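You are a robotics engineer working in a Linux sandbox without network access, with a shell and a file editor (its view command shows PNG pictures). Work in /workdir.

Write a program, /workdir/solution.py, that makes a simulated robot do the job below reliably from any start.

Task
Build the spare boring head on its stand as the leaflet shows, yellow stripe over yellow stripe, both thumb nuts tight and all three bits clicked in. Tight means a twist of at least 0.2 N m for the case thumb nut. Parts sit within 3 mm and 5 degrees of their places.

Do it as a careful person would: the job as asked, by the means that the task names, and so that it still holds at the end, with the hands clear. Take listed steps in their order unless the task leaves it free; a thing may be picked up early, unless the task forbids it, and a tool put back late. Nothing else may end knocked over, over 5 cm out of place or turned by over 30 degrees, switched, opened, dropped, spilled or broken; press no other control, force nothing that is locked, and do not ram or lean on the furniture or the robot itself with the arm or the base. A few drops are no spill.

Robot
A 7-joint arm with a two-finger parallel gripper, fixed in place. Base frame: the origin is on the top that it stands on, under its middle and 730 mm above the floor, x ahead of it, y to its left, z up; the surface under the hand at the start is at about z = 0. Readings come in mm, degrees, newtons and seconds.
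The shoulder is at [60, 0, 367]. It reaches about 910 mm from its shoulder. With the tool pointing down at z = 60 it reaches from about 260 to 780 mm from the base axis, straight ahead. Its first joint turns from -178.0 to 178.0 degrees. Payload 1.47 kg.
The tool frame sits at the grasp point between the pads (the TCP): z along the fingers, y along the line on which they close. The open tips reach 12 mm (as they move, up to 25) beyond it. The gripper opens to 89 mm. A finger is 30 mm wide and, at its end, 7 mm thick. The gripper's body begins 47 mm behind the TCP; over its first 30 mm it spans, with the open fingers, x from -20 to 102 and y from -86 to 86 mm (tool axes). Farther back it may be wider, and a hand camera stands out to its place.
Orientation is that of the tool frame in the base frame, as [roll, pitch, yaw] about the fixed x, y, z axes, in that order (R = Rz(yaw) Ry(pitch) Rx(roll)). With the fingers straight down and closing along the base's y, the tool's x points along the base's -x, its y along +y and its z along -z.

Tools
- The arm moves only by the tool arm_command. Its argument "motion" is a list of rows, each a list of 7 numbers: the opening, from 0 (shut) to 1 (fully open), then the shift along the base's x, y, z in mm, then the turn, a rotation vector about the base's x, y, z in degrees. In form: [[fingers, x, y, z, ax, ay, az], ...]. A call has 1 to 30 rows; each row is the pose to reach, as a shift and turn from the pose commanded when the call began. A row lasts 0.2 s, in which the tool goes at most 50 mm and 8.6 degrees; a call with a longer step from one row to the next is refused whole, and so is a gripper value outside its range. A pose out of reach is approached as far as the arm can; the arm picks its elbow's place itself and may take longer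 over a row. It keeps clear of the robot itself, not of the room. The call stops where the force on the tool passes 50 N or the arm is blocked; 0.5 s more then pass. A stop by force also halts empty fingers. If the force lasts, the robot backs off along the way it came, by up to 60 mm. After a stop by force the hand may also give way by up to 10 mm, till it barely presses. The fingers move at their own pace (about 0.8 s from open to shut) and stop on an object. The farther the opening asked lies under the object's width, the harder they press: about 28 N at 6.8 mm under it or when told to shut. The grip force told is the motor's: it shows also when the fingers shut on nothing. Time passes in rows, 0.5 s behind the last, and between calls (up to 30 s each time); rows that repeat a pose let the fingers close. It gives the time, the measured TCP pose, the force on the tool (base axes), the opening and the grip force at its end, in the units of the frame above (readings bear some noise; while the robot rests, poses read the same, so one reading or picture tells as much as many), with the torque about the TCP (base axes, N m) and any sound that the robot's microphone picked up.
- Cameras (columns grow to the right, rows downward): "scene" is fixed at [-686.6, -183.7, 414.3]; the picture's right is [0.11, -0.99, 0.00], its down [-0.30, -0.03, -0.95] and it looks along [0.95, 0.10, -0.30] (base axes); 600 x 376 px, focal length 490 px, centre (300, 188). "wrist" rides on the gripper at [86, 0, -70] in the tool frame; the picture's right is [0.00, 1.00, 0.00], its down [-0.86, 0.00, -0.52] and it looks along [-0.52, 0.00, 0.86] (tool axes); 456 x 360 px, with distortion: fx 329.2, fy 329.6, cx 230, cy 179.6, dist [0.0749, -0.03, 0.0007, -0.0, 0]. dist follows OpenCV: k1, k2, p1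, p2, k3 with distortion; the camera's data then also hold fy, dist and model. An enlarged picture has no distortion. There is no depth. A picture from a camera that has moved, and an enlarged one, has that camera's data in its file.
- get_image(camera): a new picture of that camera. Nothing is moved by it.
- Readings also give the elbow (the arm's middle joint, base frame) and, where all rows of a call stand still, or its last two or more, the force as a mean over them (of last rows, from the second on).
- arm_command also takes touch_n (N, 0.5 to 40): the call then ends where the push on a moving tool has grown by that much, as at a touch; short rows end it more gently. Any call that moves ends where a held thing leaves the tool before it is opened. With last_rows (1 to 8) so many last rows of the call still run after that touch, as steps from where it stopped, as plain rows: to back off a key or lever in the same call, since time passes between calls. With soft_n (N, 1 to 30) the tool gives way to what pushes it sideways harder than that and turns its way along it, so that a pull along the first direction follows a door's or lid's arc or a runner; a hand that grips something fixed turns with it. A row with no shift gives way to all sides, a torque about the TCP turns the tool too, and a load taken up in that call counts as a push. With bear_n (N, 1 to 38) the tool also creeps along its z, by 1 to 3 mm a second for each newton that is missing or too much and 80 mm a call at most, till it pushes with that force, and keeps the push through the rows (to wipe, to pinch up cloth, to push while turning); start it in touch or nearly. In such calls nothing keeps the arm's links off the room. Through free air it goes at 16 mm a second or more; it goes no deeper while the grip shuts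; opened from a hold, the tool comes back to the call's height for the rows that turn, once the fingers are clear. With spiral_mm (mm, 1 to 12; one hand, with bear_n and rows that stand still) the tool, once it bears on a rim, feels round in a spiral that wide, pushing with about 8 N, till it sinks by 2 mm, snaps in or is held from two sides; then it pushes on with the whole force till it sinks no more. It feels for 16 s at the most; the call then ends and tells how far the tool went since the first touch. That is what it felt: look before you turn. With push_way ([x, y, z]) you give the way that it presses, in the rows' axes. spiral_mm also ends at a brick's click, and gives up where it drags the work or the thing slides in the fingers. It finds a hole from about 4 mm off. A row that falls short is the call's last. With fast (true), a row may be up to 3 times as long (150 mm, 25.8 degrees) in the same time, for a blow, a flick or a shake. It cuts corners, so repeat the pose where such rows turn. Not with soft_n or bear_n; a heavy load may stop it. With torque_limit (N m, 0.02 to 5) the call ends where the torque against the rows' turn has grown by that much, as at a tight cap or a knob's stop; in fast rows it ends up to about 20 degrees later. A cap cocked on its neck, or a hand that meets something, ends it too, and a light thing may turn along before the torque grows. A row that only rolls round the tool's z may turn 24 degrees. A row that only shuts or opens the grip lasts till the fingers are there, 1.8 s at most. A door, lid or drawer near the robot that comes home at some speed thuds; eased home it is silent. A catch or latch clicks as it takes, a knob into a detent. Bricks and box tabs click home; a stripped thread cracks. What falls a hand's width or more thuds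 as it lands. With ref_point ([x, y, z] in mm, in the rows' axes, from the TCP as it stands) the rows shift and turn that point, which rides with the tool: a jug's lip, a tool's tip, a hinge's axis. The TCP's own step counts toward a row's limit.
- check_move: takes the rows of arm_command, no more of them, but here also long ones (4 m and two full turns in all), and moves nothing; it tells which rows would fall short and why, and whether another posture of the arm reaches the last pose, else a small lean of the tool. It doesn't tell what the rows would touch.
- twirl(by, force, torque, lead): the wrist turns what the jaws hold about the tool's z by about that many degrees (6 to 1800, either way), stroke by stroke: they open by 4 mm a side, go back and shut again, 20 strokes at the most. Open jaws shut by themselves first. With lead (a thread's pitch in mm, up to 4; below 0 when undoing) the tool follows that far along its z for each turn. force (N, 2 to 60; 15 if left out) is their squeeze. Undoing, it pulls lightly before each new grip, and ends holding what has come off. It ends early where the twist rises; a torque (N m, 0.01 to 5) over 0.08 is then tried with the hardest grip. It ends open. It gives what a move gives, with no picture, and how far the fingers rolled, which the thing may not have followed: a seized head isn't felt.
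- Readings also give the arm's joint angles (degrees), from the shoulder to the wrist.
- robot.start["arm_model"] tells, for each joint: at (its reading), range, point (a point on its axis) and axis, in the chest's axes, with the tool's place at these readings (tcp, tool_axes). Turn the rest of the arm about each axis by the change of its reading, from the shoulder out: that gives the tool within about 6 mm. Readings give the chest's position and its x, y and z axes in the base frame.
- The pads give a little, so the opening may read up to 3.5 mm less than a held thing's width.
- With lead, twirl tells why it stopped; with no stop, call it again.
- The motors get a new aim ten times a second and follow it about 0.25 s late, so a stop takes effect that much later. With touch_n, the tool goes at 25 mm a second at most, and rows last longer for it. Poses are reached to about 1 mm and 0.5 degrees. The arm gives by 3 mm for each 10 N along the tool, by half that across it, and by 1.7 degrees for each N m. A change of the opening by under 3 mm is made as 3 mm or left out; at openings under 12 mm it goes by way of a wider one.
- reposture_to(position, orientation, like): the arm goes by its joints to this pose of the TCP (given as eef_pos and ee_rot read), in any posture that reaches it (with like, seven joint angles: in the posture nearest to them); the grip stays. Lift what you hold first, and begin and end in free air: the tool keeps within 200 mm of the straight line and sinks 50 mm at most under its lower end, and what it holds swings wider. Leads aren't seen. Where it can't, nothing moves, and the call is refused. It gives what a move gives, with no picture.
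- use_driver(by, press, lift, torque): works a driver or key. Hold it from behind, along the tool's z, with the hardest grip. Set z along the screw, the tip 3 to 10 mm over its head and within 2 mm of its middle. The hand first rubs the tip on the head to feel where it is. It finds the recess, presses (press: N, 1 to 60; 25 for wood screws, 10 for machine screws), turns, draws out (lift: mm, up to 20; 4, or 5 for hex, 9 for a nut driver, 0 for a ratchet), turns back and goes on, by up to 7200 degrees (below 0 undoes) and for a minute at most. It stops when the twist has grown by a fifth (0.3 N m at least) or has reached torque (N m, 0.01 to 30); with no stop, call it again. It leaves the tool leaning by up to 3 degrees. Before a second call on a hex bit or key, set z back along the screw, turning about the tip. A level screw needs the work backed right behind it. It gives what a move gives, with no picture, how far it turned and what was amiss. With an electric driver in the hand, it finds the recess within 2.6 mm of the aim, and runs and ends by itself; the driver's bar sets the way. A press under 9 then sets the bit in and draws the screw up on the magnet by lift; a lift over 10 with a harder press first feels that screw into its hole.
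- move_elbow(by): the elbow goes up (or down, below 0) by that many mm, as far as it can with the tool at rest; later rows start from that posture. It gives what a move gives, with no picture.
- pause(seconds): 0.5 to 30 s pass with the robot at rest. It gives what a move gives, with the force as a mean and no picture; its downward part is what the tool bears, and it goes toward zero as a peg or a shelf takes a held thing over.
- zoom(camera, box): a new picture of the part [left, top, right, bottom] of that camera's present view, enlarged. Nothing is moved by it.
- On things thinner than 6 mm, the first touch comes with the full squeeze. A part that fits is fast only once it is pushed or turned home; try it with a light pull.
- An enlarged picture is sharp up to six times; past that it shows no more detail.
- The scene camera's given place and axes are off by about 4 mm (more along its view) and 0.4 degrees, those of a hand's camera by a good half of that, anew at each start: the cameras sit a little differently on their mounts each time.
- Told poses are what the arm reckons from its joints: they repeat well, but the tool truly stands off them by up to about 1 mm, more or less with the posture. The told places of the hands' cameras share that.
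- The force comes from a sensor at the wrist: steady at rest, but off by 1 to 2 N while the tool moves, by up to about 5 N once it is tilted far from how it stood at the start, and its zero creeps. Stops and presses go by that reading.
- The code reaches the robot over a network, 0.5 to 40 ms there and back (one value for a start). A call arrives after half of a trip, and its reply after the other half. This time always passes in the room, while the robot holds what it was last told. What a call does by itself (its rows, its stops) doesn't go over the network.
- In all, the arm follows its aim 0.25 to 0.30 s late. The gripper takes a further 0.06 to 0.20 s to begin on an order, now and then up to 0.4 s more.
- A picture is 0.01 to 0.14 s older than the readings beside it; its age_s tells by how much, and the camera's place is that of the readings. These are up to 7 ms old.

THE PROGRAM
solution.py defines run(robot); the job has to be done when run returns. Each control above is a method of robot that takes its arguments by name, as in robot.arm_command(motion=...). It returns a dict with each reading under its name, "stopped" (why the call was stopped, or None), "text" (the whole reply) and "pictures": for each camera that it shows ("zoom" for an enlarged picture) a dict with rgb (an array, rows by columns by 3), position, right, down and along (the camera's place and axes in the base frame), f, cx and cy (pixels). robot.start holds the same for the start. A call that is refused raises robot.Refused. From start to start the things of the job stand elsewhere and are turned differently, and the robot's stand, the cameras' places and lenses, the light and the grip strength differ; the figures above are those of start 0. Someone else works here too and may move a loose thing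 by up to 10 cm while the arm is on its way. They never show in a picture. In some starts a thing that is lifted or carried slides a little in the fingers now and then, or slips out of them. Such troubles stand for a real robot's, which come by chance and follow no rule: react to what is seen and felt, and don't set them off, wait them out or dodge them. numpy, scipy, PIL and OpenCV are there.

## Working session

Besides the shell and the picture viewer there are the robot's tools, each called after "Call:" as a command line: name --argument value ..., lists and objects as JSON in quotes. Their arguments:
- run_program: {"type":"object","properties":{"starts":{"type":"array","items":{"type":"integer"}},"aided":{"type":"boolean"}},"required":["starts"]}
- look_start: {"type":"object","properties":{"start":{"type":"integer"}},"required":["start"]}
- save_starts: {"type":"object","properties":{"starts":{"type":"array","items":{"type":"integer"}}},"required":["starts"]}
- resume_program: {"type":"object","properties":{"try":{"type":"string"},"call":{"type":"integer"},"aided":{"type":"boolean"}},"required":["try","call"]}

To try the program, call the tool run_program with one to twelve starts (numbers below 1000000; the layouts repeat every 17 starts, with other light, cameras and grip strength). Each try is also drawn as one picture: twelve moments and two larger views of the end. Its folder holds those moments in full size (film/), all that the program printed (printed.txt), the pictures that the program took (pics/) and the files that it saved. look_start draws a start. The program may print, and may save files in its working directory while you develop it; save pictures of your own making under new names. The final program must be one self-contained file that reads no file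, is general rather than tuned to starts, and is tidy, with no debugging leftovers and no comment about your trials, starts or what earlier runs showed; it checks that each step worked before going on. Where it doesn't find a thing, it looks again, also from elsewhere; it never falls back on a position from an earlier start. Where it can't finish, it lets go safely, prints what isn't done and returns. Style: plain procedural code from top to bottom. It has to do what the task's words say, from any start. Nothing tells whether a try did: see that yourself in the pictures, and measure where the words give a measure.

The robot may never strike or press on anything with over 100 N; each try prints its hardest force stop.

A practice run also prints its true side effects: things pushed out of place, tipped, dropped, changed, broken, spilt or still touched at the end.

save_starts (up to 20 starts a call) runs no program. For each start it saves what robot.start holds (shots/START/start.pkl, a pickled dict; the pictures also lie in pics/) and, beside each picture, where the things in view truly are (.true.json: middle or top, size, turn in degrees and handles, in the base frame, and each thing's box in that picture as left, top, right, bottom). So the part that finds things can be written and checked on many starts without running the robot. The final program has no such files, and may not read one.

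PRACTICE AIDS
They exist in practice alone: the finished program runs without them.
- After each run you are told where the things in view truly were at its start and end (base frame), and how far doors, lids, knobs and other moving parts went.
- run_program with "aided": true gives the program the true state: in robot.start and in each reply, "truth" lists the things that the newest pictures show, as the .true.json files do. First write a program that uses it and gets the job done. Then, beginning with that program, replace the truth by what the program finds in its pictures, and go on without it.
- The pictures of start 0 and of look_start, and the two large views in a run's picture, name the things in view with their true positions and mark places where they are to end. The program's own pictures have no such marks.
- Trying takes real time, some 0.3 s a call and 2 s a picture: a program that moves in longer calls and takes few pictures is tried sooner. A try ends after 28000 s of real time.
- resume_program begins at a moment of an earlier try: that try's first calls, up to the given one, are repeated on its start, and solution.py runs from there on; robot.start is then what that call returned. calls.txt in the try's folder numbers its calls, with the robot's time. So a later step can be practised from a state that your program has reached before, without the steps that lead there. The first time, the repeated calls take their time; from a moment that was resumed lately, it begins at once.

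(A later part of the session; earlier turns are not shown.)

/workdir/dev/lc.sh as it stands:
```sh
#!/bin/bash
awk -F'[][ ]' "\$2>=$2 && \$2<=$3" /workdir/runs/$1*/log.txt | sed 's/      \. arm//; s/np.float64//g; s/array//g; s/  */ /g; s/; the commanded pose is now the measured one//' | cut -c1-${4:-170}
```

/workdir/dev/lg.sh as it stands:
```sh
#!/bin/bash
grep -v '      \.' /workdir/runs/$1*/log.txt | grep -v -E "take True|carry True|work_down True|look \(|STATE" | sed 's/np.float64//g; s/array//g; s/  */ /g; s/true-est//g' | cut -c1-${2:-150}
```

```bash
cd /workdir && sed -i 's#/workdir/runs/\$1\*/log.txt#/workdir/runs/${1/_/_start}/log.txt#' dev/lg.sh dev/lc.sh; for s in 0 12 5; do echo "=== $s"; dev/lg.sh 041_$s 150 | grep -v -E "hold True 0.[6-9]|FILLED|inspect True" | head -36; done
```

```text
=== 0
[87 54s] REFUSED reposture_to it found no way there; nothing moved
[89 56s] REFUSED reposture_to it found no way there; nothing moved
[91 57s] REFUSED reposture_to it found no way there; nothing moved
[91 57s] travel FAILED [ 252. -111.7 165. ]
[91 57s] calibrate True
[223 242s] BENCH [ 0.4 -1.8 3.8 -0. 0.1 0.1] stand [ 253.3 -111.7 0. ] 44.89 0.78 None 16 [('sid', (0.58)), ('dri', (0.57)), ('pin', (0.57)), ('cup', 
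[223 242s] plan ('pin', ([215.2, 78. , 14. ]), 0, ([-10. , 14. , 13. , -4.8]), True, (13.1))
[241 281s] wobbled to 43.0
[246 286s] height -0.4 0.76 SEAT  [-0.2 -0.1 0. ] tilt 0 vs 0.0
[246 286s] plan ('nut', ([ 282.6, -203.6, 9. ]), 0, ([ 0. , 15. , 0. , 4.5]), False, (4.6))
[265 319s] plan ('pin', ([ 292.5, -219.7, 3.4]), 90, ([-90. , 14. , 0. , 2.8]), False, (12.8))
[284 351s] plan ('pin', ([465., 0., 4.]), 90, ([-30. , 14. , -8. , -5.5]), True, (18.1))
[285 352s] travel FAILED [382.2 0. 61.1]
[285 352s] take False
[285 352s] plan ('pin', ([465., 0., 4.]), 90, ([-30. , 14. , -8. , -5.5]), True, (18.1))
[288 358s] REFUSED reposture_to it found no way there; nothing moved
[289 358s] REFUSED reposture_to it found no way there; nothing moved
[291 360s] REFUSED reposture_to it found no way there; nothing moved
[291 360s] travel FAILED [382.2 0. 61.1]
[291 360s] take False
[291 360s] plan ('pin', ([465., 0., 4.]), 90, ([50., 14., 5., -4.]), False, (19.7))
[304 384s] REFUSED reposture_to it found no way there; nothing moved
[306 387s] REFUSED reposture_to it found no way there; nothing moved
[307 387s] REFUSED reposture_to it found no way there; nothing moved
[307 387s] travel FAILED [612.7 48.4 58.4]
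[307 387s] travel FAILED [612.7 48.4 58.4]
[307 387s] travel FAILED [612.7 48.4 58.4]
[307 387s] carry False
[309 388s] REFUSED reposture_to it found no way there; nothing moved
[311 392s] travel FAILED [465. 0. 110.]
[318 410s] put_aside [ -14.3 -451.2 12. ]
[427 505s] inspect False
[427 505s] look_for True
[427 505s] plan None
[427 505s] FAILED pin
[428 518s] END
=== 12
[85 42s] calibrate True
[86 44s] travel FAILED [-268.4 88. 325. ]
[193 184s] travel FAILED [-186.1 205.1 117.7]
[193 184s] travel FAILED [-179.6 220.7 117.7]
[195 187s] travel FAILED [-260.4 188.3 187. ]
[195 187s] travel FAILED [-255.7 152.9 187. ]
[206 224s] BENCH [-0.8 0.3 0.3 -0.1 0.1 0. ] stand [258. 398.4 0. ] 89.71 0.76 None 15 [('dri', (0.58)), ('sid', (0.57)), ('bea', (0.58)), ('bea', (0.
[206 224s] plan ('nut', ([210.4, 537.1, 9. ]), 0, ([ 0., 12., 0., 6.]), False, (3.0))
[225 266s] plan ('bush', ([281.5, 532.2, 8.8]), 0, ([ 0. , 15.5, 0. , 4.5]), False, (3.0))
[244 298s] plan None
[244 298s] FAILED pin
[245 324s] END
=== 5
[45 17s] travel FAILED [ 147.2 -218.3 270. ]
[78 46s] REFUSED reposture_to it found no way there; nothing moved
[80 48s] REFUSED reposture_to it found no way there; nothing moved
[82 49s] REFUSED reposture_to it found no way there; nothing moved
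[82 49s] travel FAILED [ 147.2 -218.3 165. ]
[82 49s] calibrate True
[174 140s] BENCH [-0.1 -1.9 3.2 -0.3 -0.2 -0.1] stand [ 146.8 -218.5 0. ] 45.05 0.76 None 15 [('sid', (0.59)), ('sid', (0.58)), ('cup', (0.59))]
[174 140s] plan ('pin', ([210.1, 3.4, 13.9]), 0, ([-15. , 14. , 14. , 0.5]), True, (15.0))
[205 226s] wobbled to 43.5
[216 239s] height 0.7 0.83 SEAT  [ 0.4 0.6 -0. ] tilt 1 vs 0.0
[216 239s] plan ('pin', ([419.4, -99.8, 14. ]), 0, ([ 0., 23., 4., 6.]), True, (5.7))
[254 288s] height 0.4 0.88 SEAT  [ 0. 1.4 -0. ] tilt 1 vs 0.0
[254 288s] plan ('bush', ([184.1, 58. , 8.9]), 0, ([-20. , 13.3, 0. , 7.2]), False, (8.8))
[273 319s] plan ('bush', ([340.2, 163.2, 8.9]), 0, ([ 0. , 15.5, 0. , 4.5]), True, (5.6))
[292 347s] height 0.1 0.84 SEAT  [ 0.1 0.6 -0. ] tilt 0 vs 0.0
[292 347s] plan ('bush', ([ 586.4, -141.1, 9. ]), 0, ([ 0. , 15.5, -4. , 4.5]), True, (6.9))
[312 383s] wobbled to 47.3
[318 389s] height 2.2 0.77 SEAT  [0.4 0.4 2. ] tilt 0 vs 0.0
[330 406s] press None
[331 406s] height 0.2 0.67 SEAT  [ 0.4 0.4 -0. ] tilt 0 vs 0.0
[494 533s] look_for False
[494 533s] FAILED bush
[494 533s] END
```

```bash
cd /workdir && dev/lg.sh 041_9 130 | grep -v -E "hold True 0.[6-9]|FILLED|inspect True" | head -90
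```

```text
[87 53s] REFUSED reposture_to it found no way there; nothing moved
[89 55s] REFUSED reposture_to it found no way there; nothing moved
[91 56s] REFUSED reposture_to it found no way there; nothing moved
[91 56s] travel FAILED [ 254.5 -110.7 165. ]
[91 56s] calibrate True
[215 189s] BENCH [ 2. 0.1 -1.3 -0.2 -0.3 -0.1] stand [ 253.3 -111.3 0. ] 45.48 0.82 None 16 [('bea', (0.59)), ('bea', (0.56)), ('b
[215 189s] plan ('pin', ([321.5, 211. , 13.9]), 0, ([ 0., 23., 4., 6.]), True, (5.4))
[244 230s] height -0.3 0.83 SEAT  [ 0.1 -0.9 -0. ] tilt 0 vs 0.0
[244 230s] plan ('pin', ([354.4, -50.1, 14.1]), 0, ([ 0., 23., -4., 6.]), True, (6.9))
[279 273s] height -0.8 0.62 SEAT  [-0.7 0.6 -0. ] tilt 0 vs 0.0
[279 273s] plan ('bush', ([407. , 243.8, 9. ]), 0, ([ 0. , 15.5, 0. , 4.5]), True, (5.5))
[297 300s] height 0.2 0.93 SEAT  [-0.4 -0.5 0. ] tilt 0 vs 0.0
[297 300s] plan ('bush', ([528.8, 121.7, 8.9]), 0, ([ 0. , 15.5, -4. , 4.5]), True, (6.7))
[333 341s] look_for True
[333 341s] take False
[333 341s] plan ('bush', ([527.7, 65.6, 8.9]), 0, ([ 0. , 15.5, -4. , 4.5]), True, (6.8))
[351 369s] height 0.1 0.7 SEAT  [ 0. -0.9 0. ] tilt 0 vs 0.0
[351 369s] plan ('bush', ([206.4, 78.5, 9.4]), 90, ([-105. , 13.3, 0. , 4.2]), False, (14.9))
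[368 397s] plan ('bush', ([272.2, 303.1, 9.5]), 90, ([65. , 13.3, -1. , 2. ]), False, (16.4))
[386 425s] plan ('bush', ([272.2, 303.1, 9. ]), 0, ([ 0. , 15.5, 0. , 4.5]), True, (5.5))
[403 452s] height -0.3 0.85 SEAT  [-0.3 -0.6 0. ] tilt 0 vs 0.0
[403 452s] plan ('drive spindle', ([415.1, -77. , 33.8]), 0, ([ 0., 57., 0., 10.]), True, (3.0))
[414 469s] travel FAILED [ 255.3 -113.4 167.5]
[414 469s] carry False
[414 469s] put_aside [ 341.2 -106.2 12. ]
[452 506s] look_for True
[452 506s] plan ('drive spindle', ([ 397.7, -159.2, 12. ]), 98, ([-35. , 50.5, -2. , -4.8]), True, (10.9))
[470 537s] height -0.9 0.76 SEAT  [-0.4 -0.5 -1. ] tilt 0 vs 0.0
[470 537s] plan ('side spindle', ([513.1, 11.3, 29.5]), 0, ([ 0., 48., -4., 10.]), True, (4.0))
[489 565s] height -1.8 0.76 SEAT  [ 0. 0.1 -0.5] tilt 0 vs 0.0
[489 565s] plan ('side spindle', ([ 349.3, -103.8, 28. ]), 24, ([ 0., 48., 4., 10.]), True, (7.6))
[492 570s] look None
[533 609s] look_for True
[533 609s] take False
[533 609s] plan ('side spindle', ([ 302.6, -191.4, 10.3]), 99, ([65. , 41.5, 1. , -3.2]), False, (23.0))
[543 626s] REFUSED reposture_to it found no way there; nothing moved
[544 629s] travel FAILED [ 101.8 -517.3 82.7]
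[544 629s] carry False
[544 629s] put_aside [ 134. -428.2 12. ]
[575 654s] look_for True
[575 654s] plan ('side spindle', ([ 61.2, -509.3, 12.2]), 97, ([-35. , 41.5, -2. , -3.2]), True, (13.4))
[586 674s] REFUSED reposture_to it found no way there; nothing moved
[601 693s] height -0.8 0.69 SEAT  [-0.3 0.4 -0.5] tilt 0 vs 0.0
[601 693s] plan ('bearing', ([ 93.3, -154.8, 6. ]), 0, ([-15. , 6. , -4. , -0.2]), False, (12.0))
[613 713s] travel FAILED [615.8 0. 59.8]
[613 713s] carry False
[613 713s] put_aside [461. -0.5 12. ]
[722 783s] look_for True
[722 783s] plan ('bearing', ([ 235.1, -270.2, 6. ]), 0, ([0. , 8. , 0. , 4.5]), True, (5.7))
[745 826s] wobbled to 97.5
[750 831s] height 20.0 0.67 SEAT  [-0.4 0.5 22. ] tilt 0 vs 0.0
[751 832s] press None
[752 832s] height 21.4 0.71 SEAT  [-0.4 0.5 22. ] tilt 0 vs 0.0
[753 834s] press None
[754 834s] height 21.4 0.71 SEAT  [-0.4 0.5 22. ] tilt 0 vs 0.0
[755 835s] press None
[756 835s] height 21.4 0.72 SEAT  [-0.4 0.5 22. ] tilt 0 vs 0.0
[756 835s] plan ('bearing', ([ 255.4, -113.5, 103.4]), 0, ([0. , 8. , 4. , 4.5]), True, (8.7))
[781 873s] wobbled to 97.2
[787 880s] height 23.2 0.74 SEAT  [-0.4 -0.5 23. ] tilt 1 vs 0.0
[788 881s] press None
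[789 881s] height 23.2 0.76 SEAT  [-0.4 -0.5 23. ] tilt 1 vs 0.0
[790 882s] press None
[791 882s] height 23.2 0.76 SEAT  [-0.4 -0.5 23. ] tilt 1 vs 0.0
[792 884s] press None
[793 884s] height 23.2 0.76 SEAT  [-0.4 -0.5 23. ] tilt 1 vs 0.0
[793 884s] plan ('bearing', ([ 255.4, -113.5, 105.2]), 0, ([0. , 8. , 4. , 4.5]), True, (8.7))
[816 922s] wobbled to 98.2
[820 926s] height 23.1 0.75 SEAT  [-0.4 0.5 22. ] tilt 0 vs 0.0
[821 928s] press None
[822 928s] height 23.0 0.77 SEAT  [-0.4 0.5 22. ] tilt 0 vs 0.0
[823 929s] press None
[824 929s] height 23.0 0.77 SEAT  [-0.4 0.5 22. ] tilt 0 vs 0.0
[825 930s] press None
[826 930s] height 23.0 0.77 SEAT  [-0.4 0.5 22. ] tilt 0 vs 0.0
[826 930s] plan ('bearing', ([ 255.4, -113.5, 105. ]), 0, ([0. , 8. , 4. , 4.5]), True, (8.7))
[851 971s] wobbled to 98.1
[856 976s] height 22.6 0.6 SEAT  [-0.4 -0.5 22. ] tilt 1 vs 0.0
[857 978s] press None
[858 978s] height 22.6 0.6 SEAT  [-0.4 -0.5 22. ] tilt 1 vs 0.0
[859 979s] press None
[860 979s] height 22.6 0.61 SEAT  [-0.4 -0.5 22. ] tilt 1 vs 0.0
[861 980s] press None
[862 980s] height 22.6 0.6 SEAT  [-0.4 -0.5 22. ] tilt 1 vs 0.0
[862 980s] plan ('bearing', ([ 255.4, -113.5, 104.6]), 0, ([0. , 8. , 4. , 4.5]), True, (8.7))
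[887 1021s] wobbled to 97.7
[892 1026s] height 21.2 0.59 SEAT  [-0.4 -0.5 22. ] tilt 2 vs 0.0
[893 1027s] press None
[894 1027s] height 21.3 0.6 SEAT  [-0.4 -0.5 22. ] tilt 2 vs 0.0
[895 1028s] press None
```

```bash
cd /workdir && wc -l src/*.py && cat src/a_head.py src/b_models.py
```

```text
   64 src/a_head.py
  218 src/b_models.py
   62 src/c_arm.py
  257 src/d_vision.py
  162 src/e_room.py
  227 src/f_motion.py
  202 src/g_grasp.py
   83 src/h_survey.py
  157 src/i_parts.py
  201 src/j_hand.py
  187 src/j_seat.py
  159 src/k_run.py
 1979 total
"""Builds the spare boring head on its stand, step by step as the leaflet shows.

Lengths are in mm, angles in degrees, forces in newtons, all in the base frame.
"""
import functools
import itertools
import re

import cv2
import numpy as np
from scipy import ndimage, optimize
from scipy.spatial.transform import Rotation

UP = np.array([0.0, 0.0, 1.0])

# What is known about the robot and the room during one run.
W = {}


# ---------------------------------------------------------------- small geometry

def unit(v):
    v = np.asarray(v, float)
    return v / np.maximum(np.linalg.norm(v, axis=-1, keepdims=True), 1e-9)


def turn(vector):
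    """Rotation matrix of a rotation vector in degrees."""
    return Rotation.from_rotvec(vector, degrees=True).as_matrix()


def turn_of(matrix):
    return Rotation.from_matrix(matrix).as_rotvec(degrees=True)


def about_z(angle):
    c, s, _ = heading(angle)
    return np.array([[c, -s, 0.0], [s, c, 0.0], [0.0, 0.0, 1.0]])


def heading(angle):
    return np.array([np.cos(np.radians(angle)), np.sin(np.radians(angle)), 0.0])


def bearing_of(v):
    return np.degrees(np.arctan2(v[..., 1], v[..., 0]))


def wrap(angle):
    return (angle + 180.0) % 360.0 - 180.0


def angle_between(a, b):
    return np.degrees(np.arccos(np.clip(np.sum(unit(a) * unit(b), axis=-1), -1.0, 1.0)))


def turn_onto(a, b):
    """The least rotation that takes one direction to another."""
    return turn(unit(np.cross(a, b)) * angle_between(a, b))


def pointing_down(yaw, tilt=0.0):
    """Tool axes with the fingers down and the camera towards yaw; tilt leans the fingers towards it."""
    return about_z(yaw) @ turn([180.0, 0.0, 0.0]) @ turn([0.0, tilt, 0.0])


# ---------------------------------------------------------------- the things of the job
# A turned part is given from its lower end up: "outside" and "bore" are (height, radius) outlines,
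# "rims" the circles that show in a picture, "paint" its coloured stretch (colour, from, to, radius),
# "rests" the tilts at which it lies on a top.

def spindle_shape(journal, colour):
    gear, top = journal + 11.0, journal + 45.0
    return dict(outside=[(0, 2.6), (1.4, 4), (journal, 4), (journal, 12.6), (gear, 12.6), (gear, 7.5), (top - 1, 7.5),
                         (top, 6.5)],
                bore=[(0, 0), (top - 18, 0), (top - 18, 5.1), (top, 5.1)],
                rims=[(1.4, 4), (gear, 7.5), (top - 1, 7.5), (top - 0.4, 5.1)], teeth=[(journal, 12.2), (gear, 12.2)],
                paint=(colour, journal, gear, 10.0), sunk={"spindle holder": 28.0 - journal}, rests=[0.0, 97.5, 90.0 - np.degrees(np.arctan(8 / journal))],
                count=1 if colour == "black" else 2)


SHAPES = {
    "pin": dict(outside=[(0, 2.5), (1.5, 4), (26.5, 4), (28, 2.5)], bore=[(0, 0), (28, 0)],
                rims=[(0, 2.5), (1.5, 4), (26.5, 4), (28, 2.5)], paint=("steel", 2, 26, 2.0), rests=[0.0, 90.0],
                count=2),
    "bush": dict(outside=[(0, 5.6), (0.8, 6.4), (9, 6.4), (9, 9.5), (17.6, 9.5), (18, 9.1)],
                 bore=[(0, 4.2), (18, 4.2)],
                 rims=[(0.8, 6.4), (0.6, 4.2), (9, 9.5), (17.7, 9.5), (17.3, 4.2)], paint=("bronze", 9, 18, 7.5),
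                 rests=[0.0, 180.0, 90.0, 71.0], count=3),
    "drive spindle": spindle_shape(23.0, "black"),
    "side spindle": spindle_shape(14.0, "cream"),
    "bearing": dict(outside=[(0, 10), (0.5, 10.5), (11.5, 10.5), (12, 10)], bore=[(0, 7.7), (12, 7.7)],
                    rims=[(0.5, 10.5), (0.8, 7.7), (12, 10), (12, 8.65)], paint=("red", 12, 12, 9.3),
                    rests=[0.0, 180.0, 90.0], count=3),
    "nut": dict(outside=[(0, 8), (5, 8), (5, 12.9), (18, 12.9)], bore=[(0, 4.2), (18, 4.2)],
                rims=[(0.3, 8), (0.6, 4.2), (5, 12.8), (17.8, 12.8), (17.3, 4.2)], paint=("brass", 5, 18, 10.5),
                rests=[0.0, 180.0, 90.0], count=2),
    "drill": dict(outside=[(0, 4), (1, 5), (32, 5), (32, 3.5), (53, 3.5), (53, 4), (55, 4), (55, 1), (58, 0.1)],
                  bore=[(0, 0), (58, 0)], rims=[(1, 5), (20, 5), (32, 5), (53, 4), (55, 4)],
                  paint=("orange", 21, 50, 3.5), sunk={"bit holder": 5.0}, rests=[0.0, 90.0], count=2),
    "cup bit": dict(outside=[(0, 4), (1, 5), (45, 5), (45, 17.5), (54, 17.5), (54, 2), (58, 0.1)],
                    bore=[(0, 0), (58, 0)], rims=[(1, 5), (22, 5), (45, 17.5), (54, 17.5)], paint=("black", 24, 54, 4.5), sunk={"bit holder": 5.0},
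                    rests=[74.5, 165.0], whole=0.85, count=1),
}
for shape in SHAPES.values():
    shape["outside"], shape["bore"] = np.array(shape["outside"], float), np.array(shape["bore"], float)
    shape["length"] = shape["outside"][-1, 0]
    shape["lies"] = min(shape["rests"], key=lambda tilt: abs(tilt - 92))

# The stand's frame: origin on the bench under its middle, x along its block, y towards the yellow stripe.
BLOCK_TOP, CASE_TOP, STUD_TOP = 56.0, 96.0, 111.0
BORES = [(0.0, -3.0), (24.0, 3.0), (-24.0, 3.0)]
DOWELS = [(50.0, -12.0), (-50.0, 12.0)]
STUDS = [(68.0, 0.0), (-68.0, 0.0)]

# Flat-topped things: length, width, height of the top, and holes in it (x, y, radius).
SLABS = {
    "stand": (160.0, 48.0, BLOCK_TOP, [(x, y, 6.55) for x, y in BORES] + [(x, y, 4.1) for x, y in DOWELS]),
    "case": (160.0, 48.0, 40.0, [(x, y, 8.0) for x, y in BORES] + [(x, y, 4.5) for x, y in STUDS]),
    "spindle holder": (225.0, 100.0, 28.0, []),
    "bit holder": (160.0, 50.0, 22.0, []),
}
LEAFLET_WIDTH, LEAFLET_LENGTH, LEAFLET_LEAN = 420.0, 297.0, 27.0
BENCH = (1012.0, 820.0)


def thing(kind, pos, rot):
    return dict(kind=kind, pos=np.array(pos, float), rot=np.array(rot, float))


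def along(part, height):
    return part["pos"] + height * part["rot"][:, 2]


def middle(item):
    if item["kind"] in SHAPES:
        return along(item, SHAPES[item["kind"]]["length"] / 2)
    return along(item, SLABS[item["kind"]][2] if item["kind"] in SLABS else 0.0)


def at(item, x, y, z):
    return item["pos"] + item["rot"] @ np.array([x, y, z], float)


def resting(kind, tilt, yaw, spot):
    """A part that rests with its middle over a spot, its axis tilted towards yaw."""
    shape = SHAPES[kind]
    rot = about_z(yaw) @ turn([0.0, tilt, 0.0])
    heights, radii = shape["outside"].T
    lowest = np.min(heights * np.cos(np.radians(tilt)) - radii * np.sin(np.radians(tilt)))
    pos = np.asarray(spot, float) - rot[:, 2] * shape["length"] / 2
    pos[2] = spot[2] - lowest
    return thing(kind, pos, rot)


def ring(radius, height, count, x=0.0, y=0.0):
    """Points and tangents of a level circle."""
    a = np.linspace(0, 2 * np.pi, count, endpoint=False)
    c, s = np.cos(a), np.sin(a)
    return np.c_[x + radius * c, y + radius * s, np.full(count, height)], np.c_[-s, c, 0 * a]


def stretch(a, b, count):
    """Points and tangents of a straight edge."""
    a, b = np.array(a, float), np.array(b, float)
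    return a + (np.arange(count)[:, None] + 0.5) / count * (b - a), np.tile(unit(b - a), (count, 1))


def flanks(radius, low, high, eye, spacing, x=0.0, y=0.0):
    """The two outlines of an upright cylinder as seen from eye."""
    away = np.hypot(eye[0] - x, eye[1] - y)
    if away <= radius:
        return []
    count = max(2, int((high - low) / spacing))
    sides = np.arctan2(eye[1] - y, eye[0] - x) + np.array([1, -1]) * np.arccos(radius / away)
    feet = np.c_[x + radius * np.cos(sides), y + radius * np.sin(sides)]
    return [stretch([*foot, low], [*foot, high], count) for foot in feet]


def unhidden(shape, points, eye):
    """Which points of a turned part its own body does not hide from eye."""
    depths = np.r_[np.arange(0.7, 8, 0.9), np.arange(8, 50, 2.5)]
    rays = points[:, None] + unit(eye - points)[:, None] * depths[:, None]
    h, r = rays[..., 2], np.hypot(rays[..., 0], rays[..., 1])
    inside = (h > 0.15) & (h < shape["length"] - 0.15)
    inside &= r < np.interp(h, *shape["outside"].T) - 0.25
    inside &= r > np.interp(h, *shape["bore"].T) + 0.25 * (np.interp(h, *shape["bore"].T) > 0)
    return ~inside.any(axis=1)


def edges_of(item, eye, spacing=1.0, coarse=False):
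    """Points and tangents, in the base frame, of the edges that a thing shows to a camera at eye."""
    eye = item["rot"].T @ (eye - item["pos"])
    if item["kind"] in SHAPES:
        shape = SHAPES[item["kind"]]
        rims = shape["rims"] + (shape.get("teeth", []) if coarse else [])
        lines = [ring(r, h, max(8, int(6.3 * r / spacing))) for h, r in rims]
        for (low, r), (high, r_above) in zip(shape["outside"][:-1], shape["outside"][1:]):
            if r == r_above and high - low > 3 and (r not in (3.5, 12.6) or coarse and r == 12.6):
                lines += flanks(r, low + 0.5, high - 0.5, eye, spacing)
    elif item["kind"] in SLABS:
        length, width, top, holes = SLABS[item["kind"]]
        x, y = length / 2, width / 2
        lines = [ring(r, top, int(6.3 * r / spacing), hx, hy) for hx, hy, r in holes]
        for s in (-1, 1):
            lines += [stretch([6 - x, s * y, top], [x - 6, s * y, top], int(length / spacing / 3)),
                      stretch([s * x, 6 - y, top], [s * x, y - 6, top], int(width / spacing / 3))]
        if item["kind"] == "stand":
            for sx, sy in STUDS:
                lines += flanks(4.0, BLOCK_TOP + 2, BLOCK_TOP + 30, eye, 2 * spacing, sx, sy)
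    else:
        x, lean = LEAFLET_WIDTH / 2, np.radians(LEAFLET_LEAN)
        y, z = -LEAFLET_LENGTH * np.sin(lean), LEAFLET_LENGTH * np.cos(lean)
        lines = [stretch([-x, 0, 0], [x, 0, 0], 60)] + [stretch([s, 0, 0], [s, y / 2, z / 2], 20) for s in (-x, x)]
    points, tangents = (np.vstack(part) for part in zip(*lines))
    if item["kind"] in SHAPES:
        shown = unhidden(shape, points, eye)
        points, tangents = points[shown], tangents[shown]
    return item["pos"] + points @ item["rot"].T, tangents @ item["rot"].T


# ---------------------------------------------------------------- solids, for keeping clear of things

def box(centre, rot, half):
    return dict(centre=np.array(centre, float), rot=rot, half=np.array(half, float), round=False)


def rod(centre, rot, radius, half_length):
    return dict(centre=np.array(centre, float), rot=rot, half=np.array([radius, radius, half_length]), round=True)


def solids_of(item):
    kind, rot = item["kind"], item["rot"]
    if kind in SHAPES:
        outside = SHAPES[kind]["outside"]
        return [rod(along(item, (low + high) / 2), rot, r, (high - low) / 2 + (r < 8) * 1.2 + 0.3)
                for (low, r), (high, r_above) in zip(outside[:-1], outside[1:]) if r == r_above and high - low > 1]
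    if kind == "stand":
        solids = [box(at(item, 0, 0, 5), rot, [100, 60, 5]), rod(at(item, 0, 0, 22), rot, 43, 13),
                  box(at(item, 0, 0, 45), rot, [80, 24, 11])]
        solids += [rod(at(item, x, y, 12), rot, 7, 2.5) for x in (-87, 87) for y in (-47, 47)]
        return solids + [rod(at(item, x, y, (BLOCK_TOP + STUD_TOP) / 2), rot, 4, (STUD_TOP - BLOCK_TOP) / 2)
                         for x, y in STUDS]
    if kind in SLABS:
        length, width, top, _ = SLABS[kind]
        return [box(at(item, 0, 0, top / 2), rot, [length / 2, width / 2, top / 2])]
    board = rot @ turn([LEAFLET_LEAN, 0, 0])
    return [box(item["pos"] + board @ [0, -3, LEAFLET_LENGTH / 2], board, [LEAFLET_WIDTH / 2 + 2, 6, LEAFLET_LENGTH / 2]),
            box(at(item, 0, -135, 65), rot, [LEAFLET_WIDTH / 2, 60, 65])]


BENCH_TOP = box([0, 0, -500], np.eye(3), [3000, 3000, 500])
ROBOT_PLATE = box([5, 35, 85], np.eye(3), [136, 176, 16])
ROBOT_COLUMN = rod([60, 0, 265], np.eye(3), 70, 165)
ROBOT_BODY = [ROBOT_PLATE, rod([0, 0, 35], np.eye(3), 115, 35), ROBOT_COLUMN,
              rod([-95, 165, 300], np.eye(3), 45, 200), rod([-95, 165, 900], np.eye(3), 22, 400)]


def gap_to(solid, points):
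    """Distance from points to a solid, below zero inside it."""
    local = (points - solid["centre"]) @ solid["rot"]
    if solid["round"]:
        out = np.stack([np.hypot(local[..., 0], local[..., 1]), np.abs(local[..., 2])], -1) - solid["half"][1:]
    else:
        out = np.abs(local) - solid["half"]
    return np.sqrt((np.maximum(out, 0) ** 2).sum(-1)) + np.minimum(out.max(-1), 0)


def hidden_by(solids, points, eye):
    """Which points lie in or behind one of the solids, as seen from eye."""
    hidden = np.zeros(points.shape[:-1], bool)
    for solid in solids:
        start = (eye - solid["centre"]) @ solid["rot"]
        way = (points - eye) @ solid["rot"] + 1e-9
        a, b = (-solid["half"] - start) / way, (solid["half"] - start) / way
        enter, leave = np.minimum(a, b).max(-1), np.maximum(a, b).min(-1)
        hit = (enter < leave) & (enter < 0.995) & (leave > 0)
        if solid["round"]:
            nearest = np.clip(-(way[..., :2] @ start[:2]) / np.sum(way[..., :2] ** 2, axis=-1), enter, np.minimum(leave, 0.995))
            hit &= np.linalg.norm(start[:2] + nearest[..., None] * way[..., :2], axis=-1) < solid["half"][0]
        hidden |= hit
    return hidden
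```

```bash
cd /workdir && cat src/c_arm.py src/f_motion.py
```

```text
# ---------------------------------------------------------------- the arm's model

COLUMN = np.array([60.0, 0.0, 0.0])


def learn_arm(start):
    model = start["arm_model"]
    chest = np.array(start["chest position"])
    W["zero"] = np.array(model["at"])
    W["limits"] = np.array(model["range"])
    W["axes"] = unit(model["axis"])
    W["pivots"] = np.array(model["point"]) + chest
    W["tcp"] = np.array(model["tcp"]) + chest
    W["tool"] = Rotation.from_matrix(np.array(model["tool_axes"]).T).as_matrix()


def forward(q):
    """TCP, tool axes, joint pivots and joint axes for rows of joint angles."""
    q = np.atleast_2d(q)
    rot, shift = np.tile(np.eye(3), (len(q), 1, 1)), np.zeros((len(q), 3))
    pivots, axes = [], []
    for j in range(7):
        pivot = shift + rot @ W["pivots"][j]
        pivots.append(pivot)
        axes.append(rot @ W["axes"][j])
        rot = rot @ turn((q[:, j] - W["zero"][j])[:, None] * W["axes"][j])
        shift = pivot - rot @ W["pivots"][j]
    return shift + rot @ W["tcp"], rot @ W["tool"], np.stack(pivots, 1), np.stack(axes, 1)


def inverse(p, rot, near, stiff=2):
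    """Joint angles for rows of poses, found from postures near them with one joint kept nearly still, and which of
    them are comfortably in reach."""
    p, rot = np.atleast_2d(p), np.reshape(rot, (-1, 3, 3))
    q = np.array(np.broadcast_to(near, (len(p), 7)), float)
    ease = np.where(np.arange(7) == stiff, 0.15, 1.0)
    busy = np.arange(len(p))
    for _ in range(25):
        tcp, tool, pivots, axes = forward(q[busy])
        miss = np.hstack([(p[busy] - tcp) / 300.0, np.radians(turn_of(rot[busy] @ tool.transpose(0, 2, 1)))])
        jac = np.concatenate([np.cross(axes, tcp[:, None] - pivots) / 300.0, axes], axis=2) * ease[:, None]
        step = ease * (jac @ np.linalg.solve(jac.transpose(0, 2, 1) @ jac + 5e-4 * np.eye(6), miss[:, :, None]))[:, :, 0]
        q[busy] += np.degrees(step) * np.minimum(1.0, 0.5 / np.maximum(np.abs(step).max(axis=1, keepdims=True), 1e-9))
        busy = busy[np.linalg.norm(miss, axis=1) > 1e-3]
        if not len(busy):
            break
    good = np.all((q > W["limits"][:, 0] + 3.0) & (q < W["limits"][:, 1] - 3.0), axis=1)
    good &= q[:, 3] > 36.0
    good[busy] = False
    return q, good


def first_guess(p, rot, side):
    """A rough posture for each pose: with the elbow up (side 0), out to the right (1) or out to the left (-1)."""
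    azimuth = bearing_of(p - 247.0 * rot[:, :, 2] - COLUMN)
    q = np.tile([60.0 * side, -70.0, -85.0 * side, 165.0, -80.0 * side, 70.0, 52.0 * side] if side
                else [0.0, 10.0, 0.0, 125.0, 0.0, 45.0, 0.0], (len(p), 1))
    q[:, 0] += azimuth
    q[:, 6] = wrap(q[:, 6] + azimuth - bearing_of(np.cross(rot[:, :, 1], -UP)))
    return q


# ---------------------------------------------------------------- keeping the hand and the arm clear

def finger_points(width):
    """Points all over the two fingers, as (x, y, z, radius) in the tool frame."""
    points = []
    for back in (0, 4, 8, 13, 19, 26, 34, 43):
        inner, outer = width / 2, width / 2 + 7.0 + 0.45 * back
        outline = [(x, y) for x in np.linspace(-15, 15, 9) for y in (inner, outer)]
        outline += [(x, y) for x in (-15, 15) for y in np.linspace(inner, outer, 4 + back // 15)[1:-1]]
        points += [(x, side * y, fingertip(width) - back, 0.0) for x, y in outline for side in (-1, 1)]
    return np.array(points)


def hand_balls(width, fingers=False):
    """Balls that cover the hand behind the fingers, or with them, and leave a little room."""
    tip, half = fingertip(width), width / 2
    pairs = [(0, half + 20, tip - 58, 25), (0, max(half + 26, 40), -58, 23), (0, 13, -67, 23), (0, 17, -112, 44),
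             (0, 12, -150, 46), (-40, 10, -115, 24), (92, 6, -84, 30), (62, 0, -115, 24)]
    if fingers:
        pairs += [(x, half + 4 + 0.22 * back, tip - back, 9 + 0.2 * back) for x in (-8, 8) for back in (7, 20, 36)]
    return np.array([(x, side * y, z, r) for x, y, z, r in pairs for side in (-1, 1)], float)


def held_balls():
    held = W["held"]
    if held is None:
        return np.zeros((0, 4))
    if held["kind"] == "case":
        return np.array([[*at(held, x, y, z), 17] for x in range(-68, 69, 17) for y in (-12, 12) for z in (12, 28)])
    return np.array([[*along(held, h), r + 1] for h, r in SHAPES[held["kind"]]["outside"]])


def obstacles(*without):
    things = [item for item in W["things"] if not any(item is other for other in without)]
    return [solid for item in things for solid in solids_of(item)] + W["walls"] + ROBOT_BODY + [BENCH_TOP]


def least_gap(centres, radii, solids, enough):
    """For each row of balls, the smallest gap to any of the solids, up to enough."""
    gaps = np.full(len(centres), float(enough))
    hubs = centres.mean(axis=1)
    reach = (np.linalg.norm(centres - hubs[:, None], axis=-1) + radii).max(axis=1)
    for solid in solids:
        rows = gap_to(solid, hubs) - reach < gaps
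        if rows.any():
            gaps[rows] = np.minimum(gaps[rows], (gap_to(solid, centres[rows]) - radii).min(axis=1))
    return gaps


def tool_gap(p, rot, balls, solids, enough=30.0):
    return least_gap(p[:, None] + balls[:, :3] @ rot.transpose(0, 2, 1), balls[:, 3], solids, enough)


def arm_gap(q, solids, enough=30.0):
    tcp, tool, pivots, _ = forward(q)
    elbow, wrist = pivots[:, 3], pivots[:, 5]
    centres = [elbow + share * (wrist - elbow) for share in (0.0, 0.25, 0.5, 0.75, 1.0)]
    centres += [tcp - back * tool[:, :, 2] for back in (245.0, 195.0)]
    solids = [solid for solid in solids if solid is not ROBOT_COLUMN]
    return least_gap(np.stack(centres, 1), np.array([85, 95, 85, 70, 68, 58, 50.0]), solids, enough)


def postures(p, rot, solids):
    """Joint angles for rows of poses, and which of them will do. The elbow is up, or else, near the column, aside."""
    p, rot = np.atleast_2d(p), np.reshape(rot, (-1, 3, 3))
    q, good = np.zeros((len(p), 7)), np.zeros(len(p), bool)
    for side in (0, 1, -1):
        rows = np.flatnonzero(~good & ((side == 0) | (np.linalg.norm(p - COLUMN, axis=1) < 420)))
        if len(rows):
            found, _ = inverse(p[rows], rot[rows], first_guess(p[rows], rot[rows], side), 1 if side else 2)
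            found[:, ::2] = wrap(found[:, ::2])
            q[rows], fine = inverse(p[rows], rot[rows], found, 1 if side else 2)
            fine &= np.abs(q[rows][:, [1, 5]]).max(axis=1) > 14.0
            good[rows] = fine & (arm_gap(q[rows], solids) > 0) & ~balked_at(q[rows])
    return q, good


def balked_at(q):
    """Which postures are like one that the arm could not be brought to."""
    return (np.abs(q[:, None] - np.reshape(W["balked"], (-1, 7))).max(axis=-1) < 12.0).any(axis=1)


def body_gap(q, solids, width=None):
    """The smallest gap that the arm, the hand and what it holds leave at each row of joint angles."""
    tcp, tool, _, _ = forward(q)
    balls = np.vstack([hand_balls(width or W["now"]["grip_width"], True), held_balls()])
    return np.minimum(tool_gap(tcp, tool, balls, solids), arm_gap(q, solids))


# ---------------------------------------------------------------- moving

def note(reply):
    W["now"] = reply
    W["heard"] += " ".join(line for line in reply["text"].splitlines() if line.startswith("heard"))
    return reply


def measured_pose():
    return np.array(W["now"]["eef_pos"]), Rotation.from_euler("xyz", W["now"]["ee_rot"], degrees=True).as_matrix()


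def joints():
    return np.array(W["now"]["joint angles"])


def felt():
    """The force on the tool beyond what it bore in free air."""
    mean = re.search(r"mean force: \[(.*?)\]", W["now"]["text"])
    return np.array(mean.group(1).split(",") if mean else W["now"]["ft_force"], float) - W["free force"]


def tare():
    W["free force"] = W["free force"] + felt()


def opening_of(width):
    """The gripper's value for a width; for None, the one that leaves the fingers as they are."""
    if width is not None:
        W["shut"] = width == 0
    elif W["shut"]:
        width = 0.0
    return float(np.clip((W["now"]["grip_width"] if width is None else width) / W["full width"], 0.0, 1.0))


def command(rows, **options):
    return note(W["robot"].arm_command(motion=np.asarray(rows, float).tolist(), **options))


def move(p=None, rot=None, width=None, pace=35.0, rest=1, **options):
    """A short straight move. Tells whether it ran to its end."""
    start, start_rot = W["aim"]
    p, rot = start if p is None else p, start_rot if rot is None else rot
    step = np.r_[p - start, turn_of(rot @ start_rot.T)]
    count = int(np.clip(np.ceil(max(np.linalg.norm(step[:3]) / pace, np.linalg.norm(step[3:]) / 7.0)), 1, 30 - rest))
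    shares = np.minimum(np.arange(1, count + rest + 1) / count, 1.0)
    reply = command(np.c_[np.full(len(shares), opening_of(width)), shares[:, None] * step], **options)
    if reply["stopped"] and "as much as was asked" in reply["text"]:
        way = unit(step[:3])
        W["aim"] = start + way * (way @ (measured_pose()[0] - start)), measured_pose()[1]
    else:
        W["aim"] = measured_pose() if reply["stopped"] else (p, rot)
    return not reply["stopped"]


def shift(step, **options):
    return move(W["aim"][0] + step, **options)


def set_fingers(width):
    move(width=width, rest=1)


def relax():
    """Gives way until the tool bears no load."""
    for _ in range(6):
        if np.linalg.norm(felt()) < 1.6:
            break
        shift(felt() * 0.33 + 0.15 * felt()[2] * outward(), rest=2)
    W["aim"] = measured_pose()


def outward():
    """The way in which the tool creeps when it presses down."""
    return unit((W["aim"][0] - COLUMN) * [1, 1, 0])


def swing(q, pose=None, splits=2):
    """Goes by the joints to a posture. Tells whether it got there."""
    p, rot = pose or [part[0] for part in forward(q)[:2]]
    try:
        reply = note(W["robot"].reposture_to(position=p.tolist(), like=q.tolist(),
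                                             orientation=Rotation.from_matrix(rot).as_euler("xyz", degrees=True).tolist()))
    except W["robot"].Refused:
        return splits > 0 and swing((joints() + q) / 2, None, splits - 1) and swing(q, pose, splits - 1)
    W["aim"] = measured_pose() if reply["stopped"] else (p, rot)
    return not reply["stopped"]


def tucked(azimuth, radius, roll):
    """The posture with the hand high up and close to the column."""
    return np.r_[azimuth, postures(COLUMN + [radius, 0.0, 450.0], pointing_down(0.0), [])[0][0, 1:6], roll]


def ways_out(q):
    """Ways, as lists of postures, from a posture up into free air."""
    p, rot = (part[0] for part in forward(q)[:2])
    lift = max(245.0 - p[2], 50.0)
    inward = unit((COLUMN - p) * [1, 1, 0])
    steps = np.array([0.6 * lift * UP, lift * UP, lift * -rot[:, 2] + 60 * inward, (lift + 110) * UP])
    raised, good = inverse(p + steps, [rot] * len(steps), q, None)
    ways = [[]] + [[posture] for posture in raised[good]]
    return ways + [way + [high] for high in (tucked(q[0], 240, q[6]), tucked(q[0], 330, q[6])) for way in ways]


def route_to(goal, solids):
    """The shortest of the ways to a posture that keeps clear of everything, or None."""
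    here = joints()
    routes = [np.array([here] + out + back[::-1] + [goal]) for out in ways_out(here) for back in ways_out(goal)]
    end_gaps, ends = body_gap(np.array([here, goal]), solids), forward(np.array([here, goal]))[0]
    known = {}
    for route in sorted(routes, key=lambda r: (np.abs(np.diff(r, axis=0)).max(axis=1) + 25).sum()):
        for a, b in zip(route[:-1], route[1:]):
            key = a.tobytes() + b.tobytes()
            if key not in known:
                q = np.linspace(a, b, int(np.abs(b - a).max() / 2.5) + 6)
                away = np.linalg.norm(forward(q)[0][:, None] - ends, axis=-1)
                known[key] = np.all(body_gap(q, solids) >= np.minimum((end_gaps - 3 + 0.12 * away).min(axis=1), 22.0))
            if not known[key]:
                break
        else:
            return route[1:]
    return None


def travel(p, rot, then=None):
    """Takes the hand through free air to a pose, in a posture from which it can go straight on to the point then.
    Tells whether it got there."""
    solids = obstacles()
    final, good = postures(p if then is None else then, rot, solids)
    goal, fine = inverse(p, rot, final, None)
    route = route_to(goal[0], solids) if good[0] and fine[0] else None
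    arrived = route is not None and all(swing(q) for q in route[:-1]) and swing(route[-1], (p, rot))
    if not arrived and (route is None or not W["held"] or holding(W["held"]["kind"])):
        W["balked"].append(final[0])
    return arrived
```

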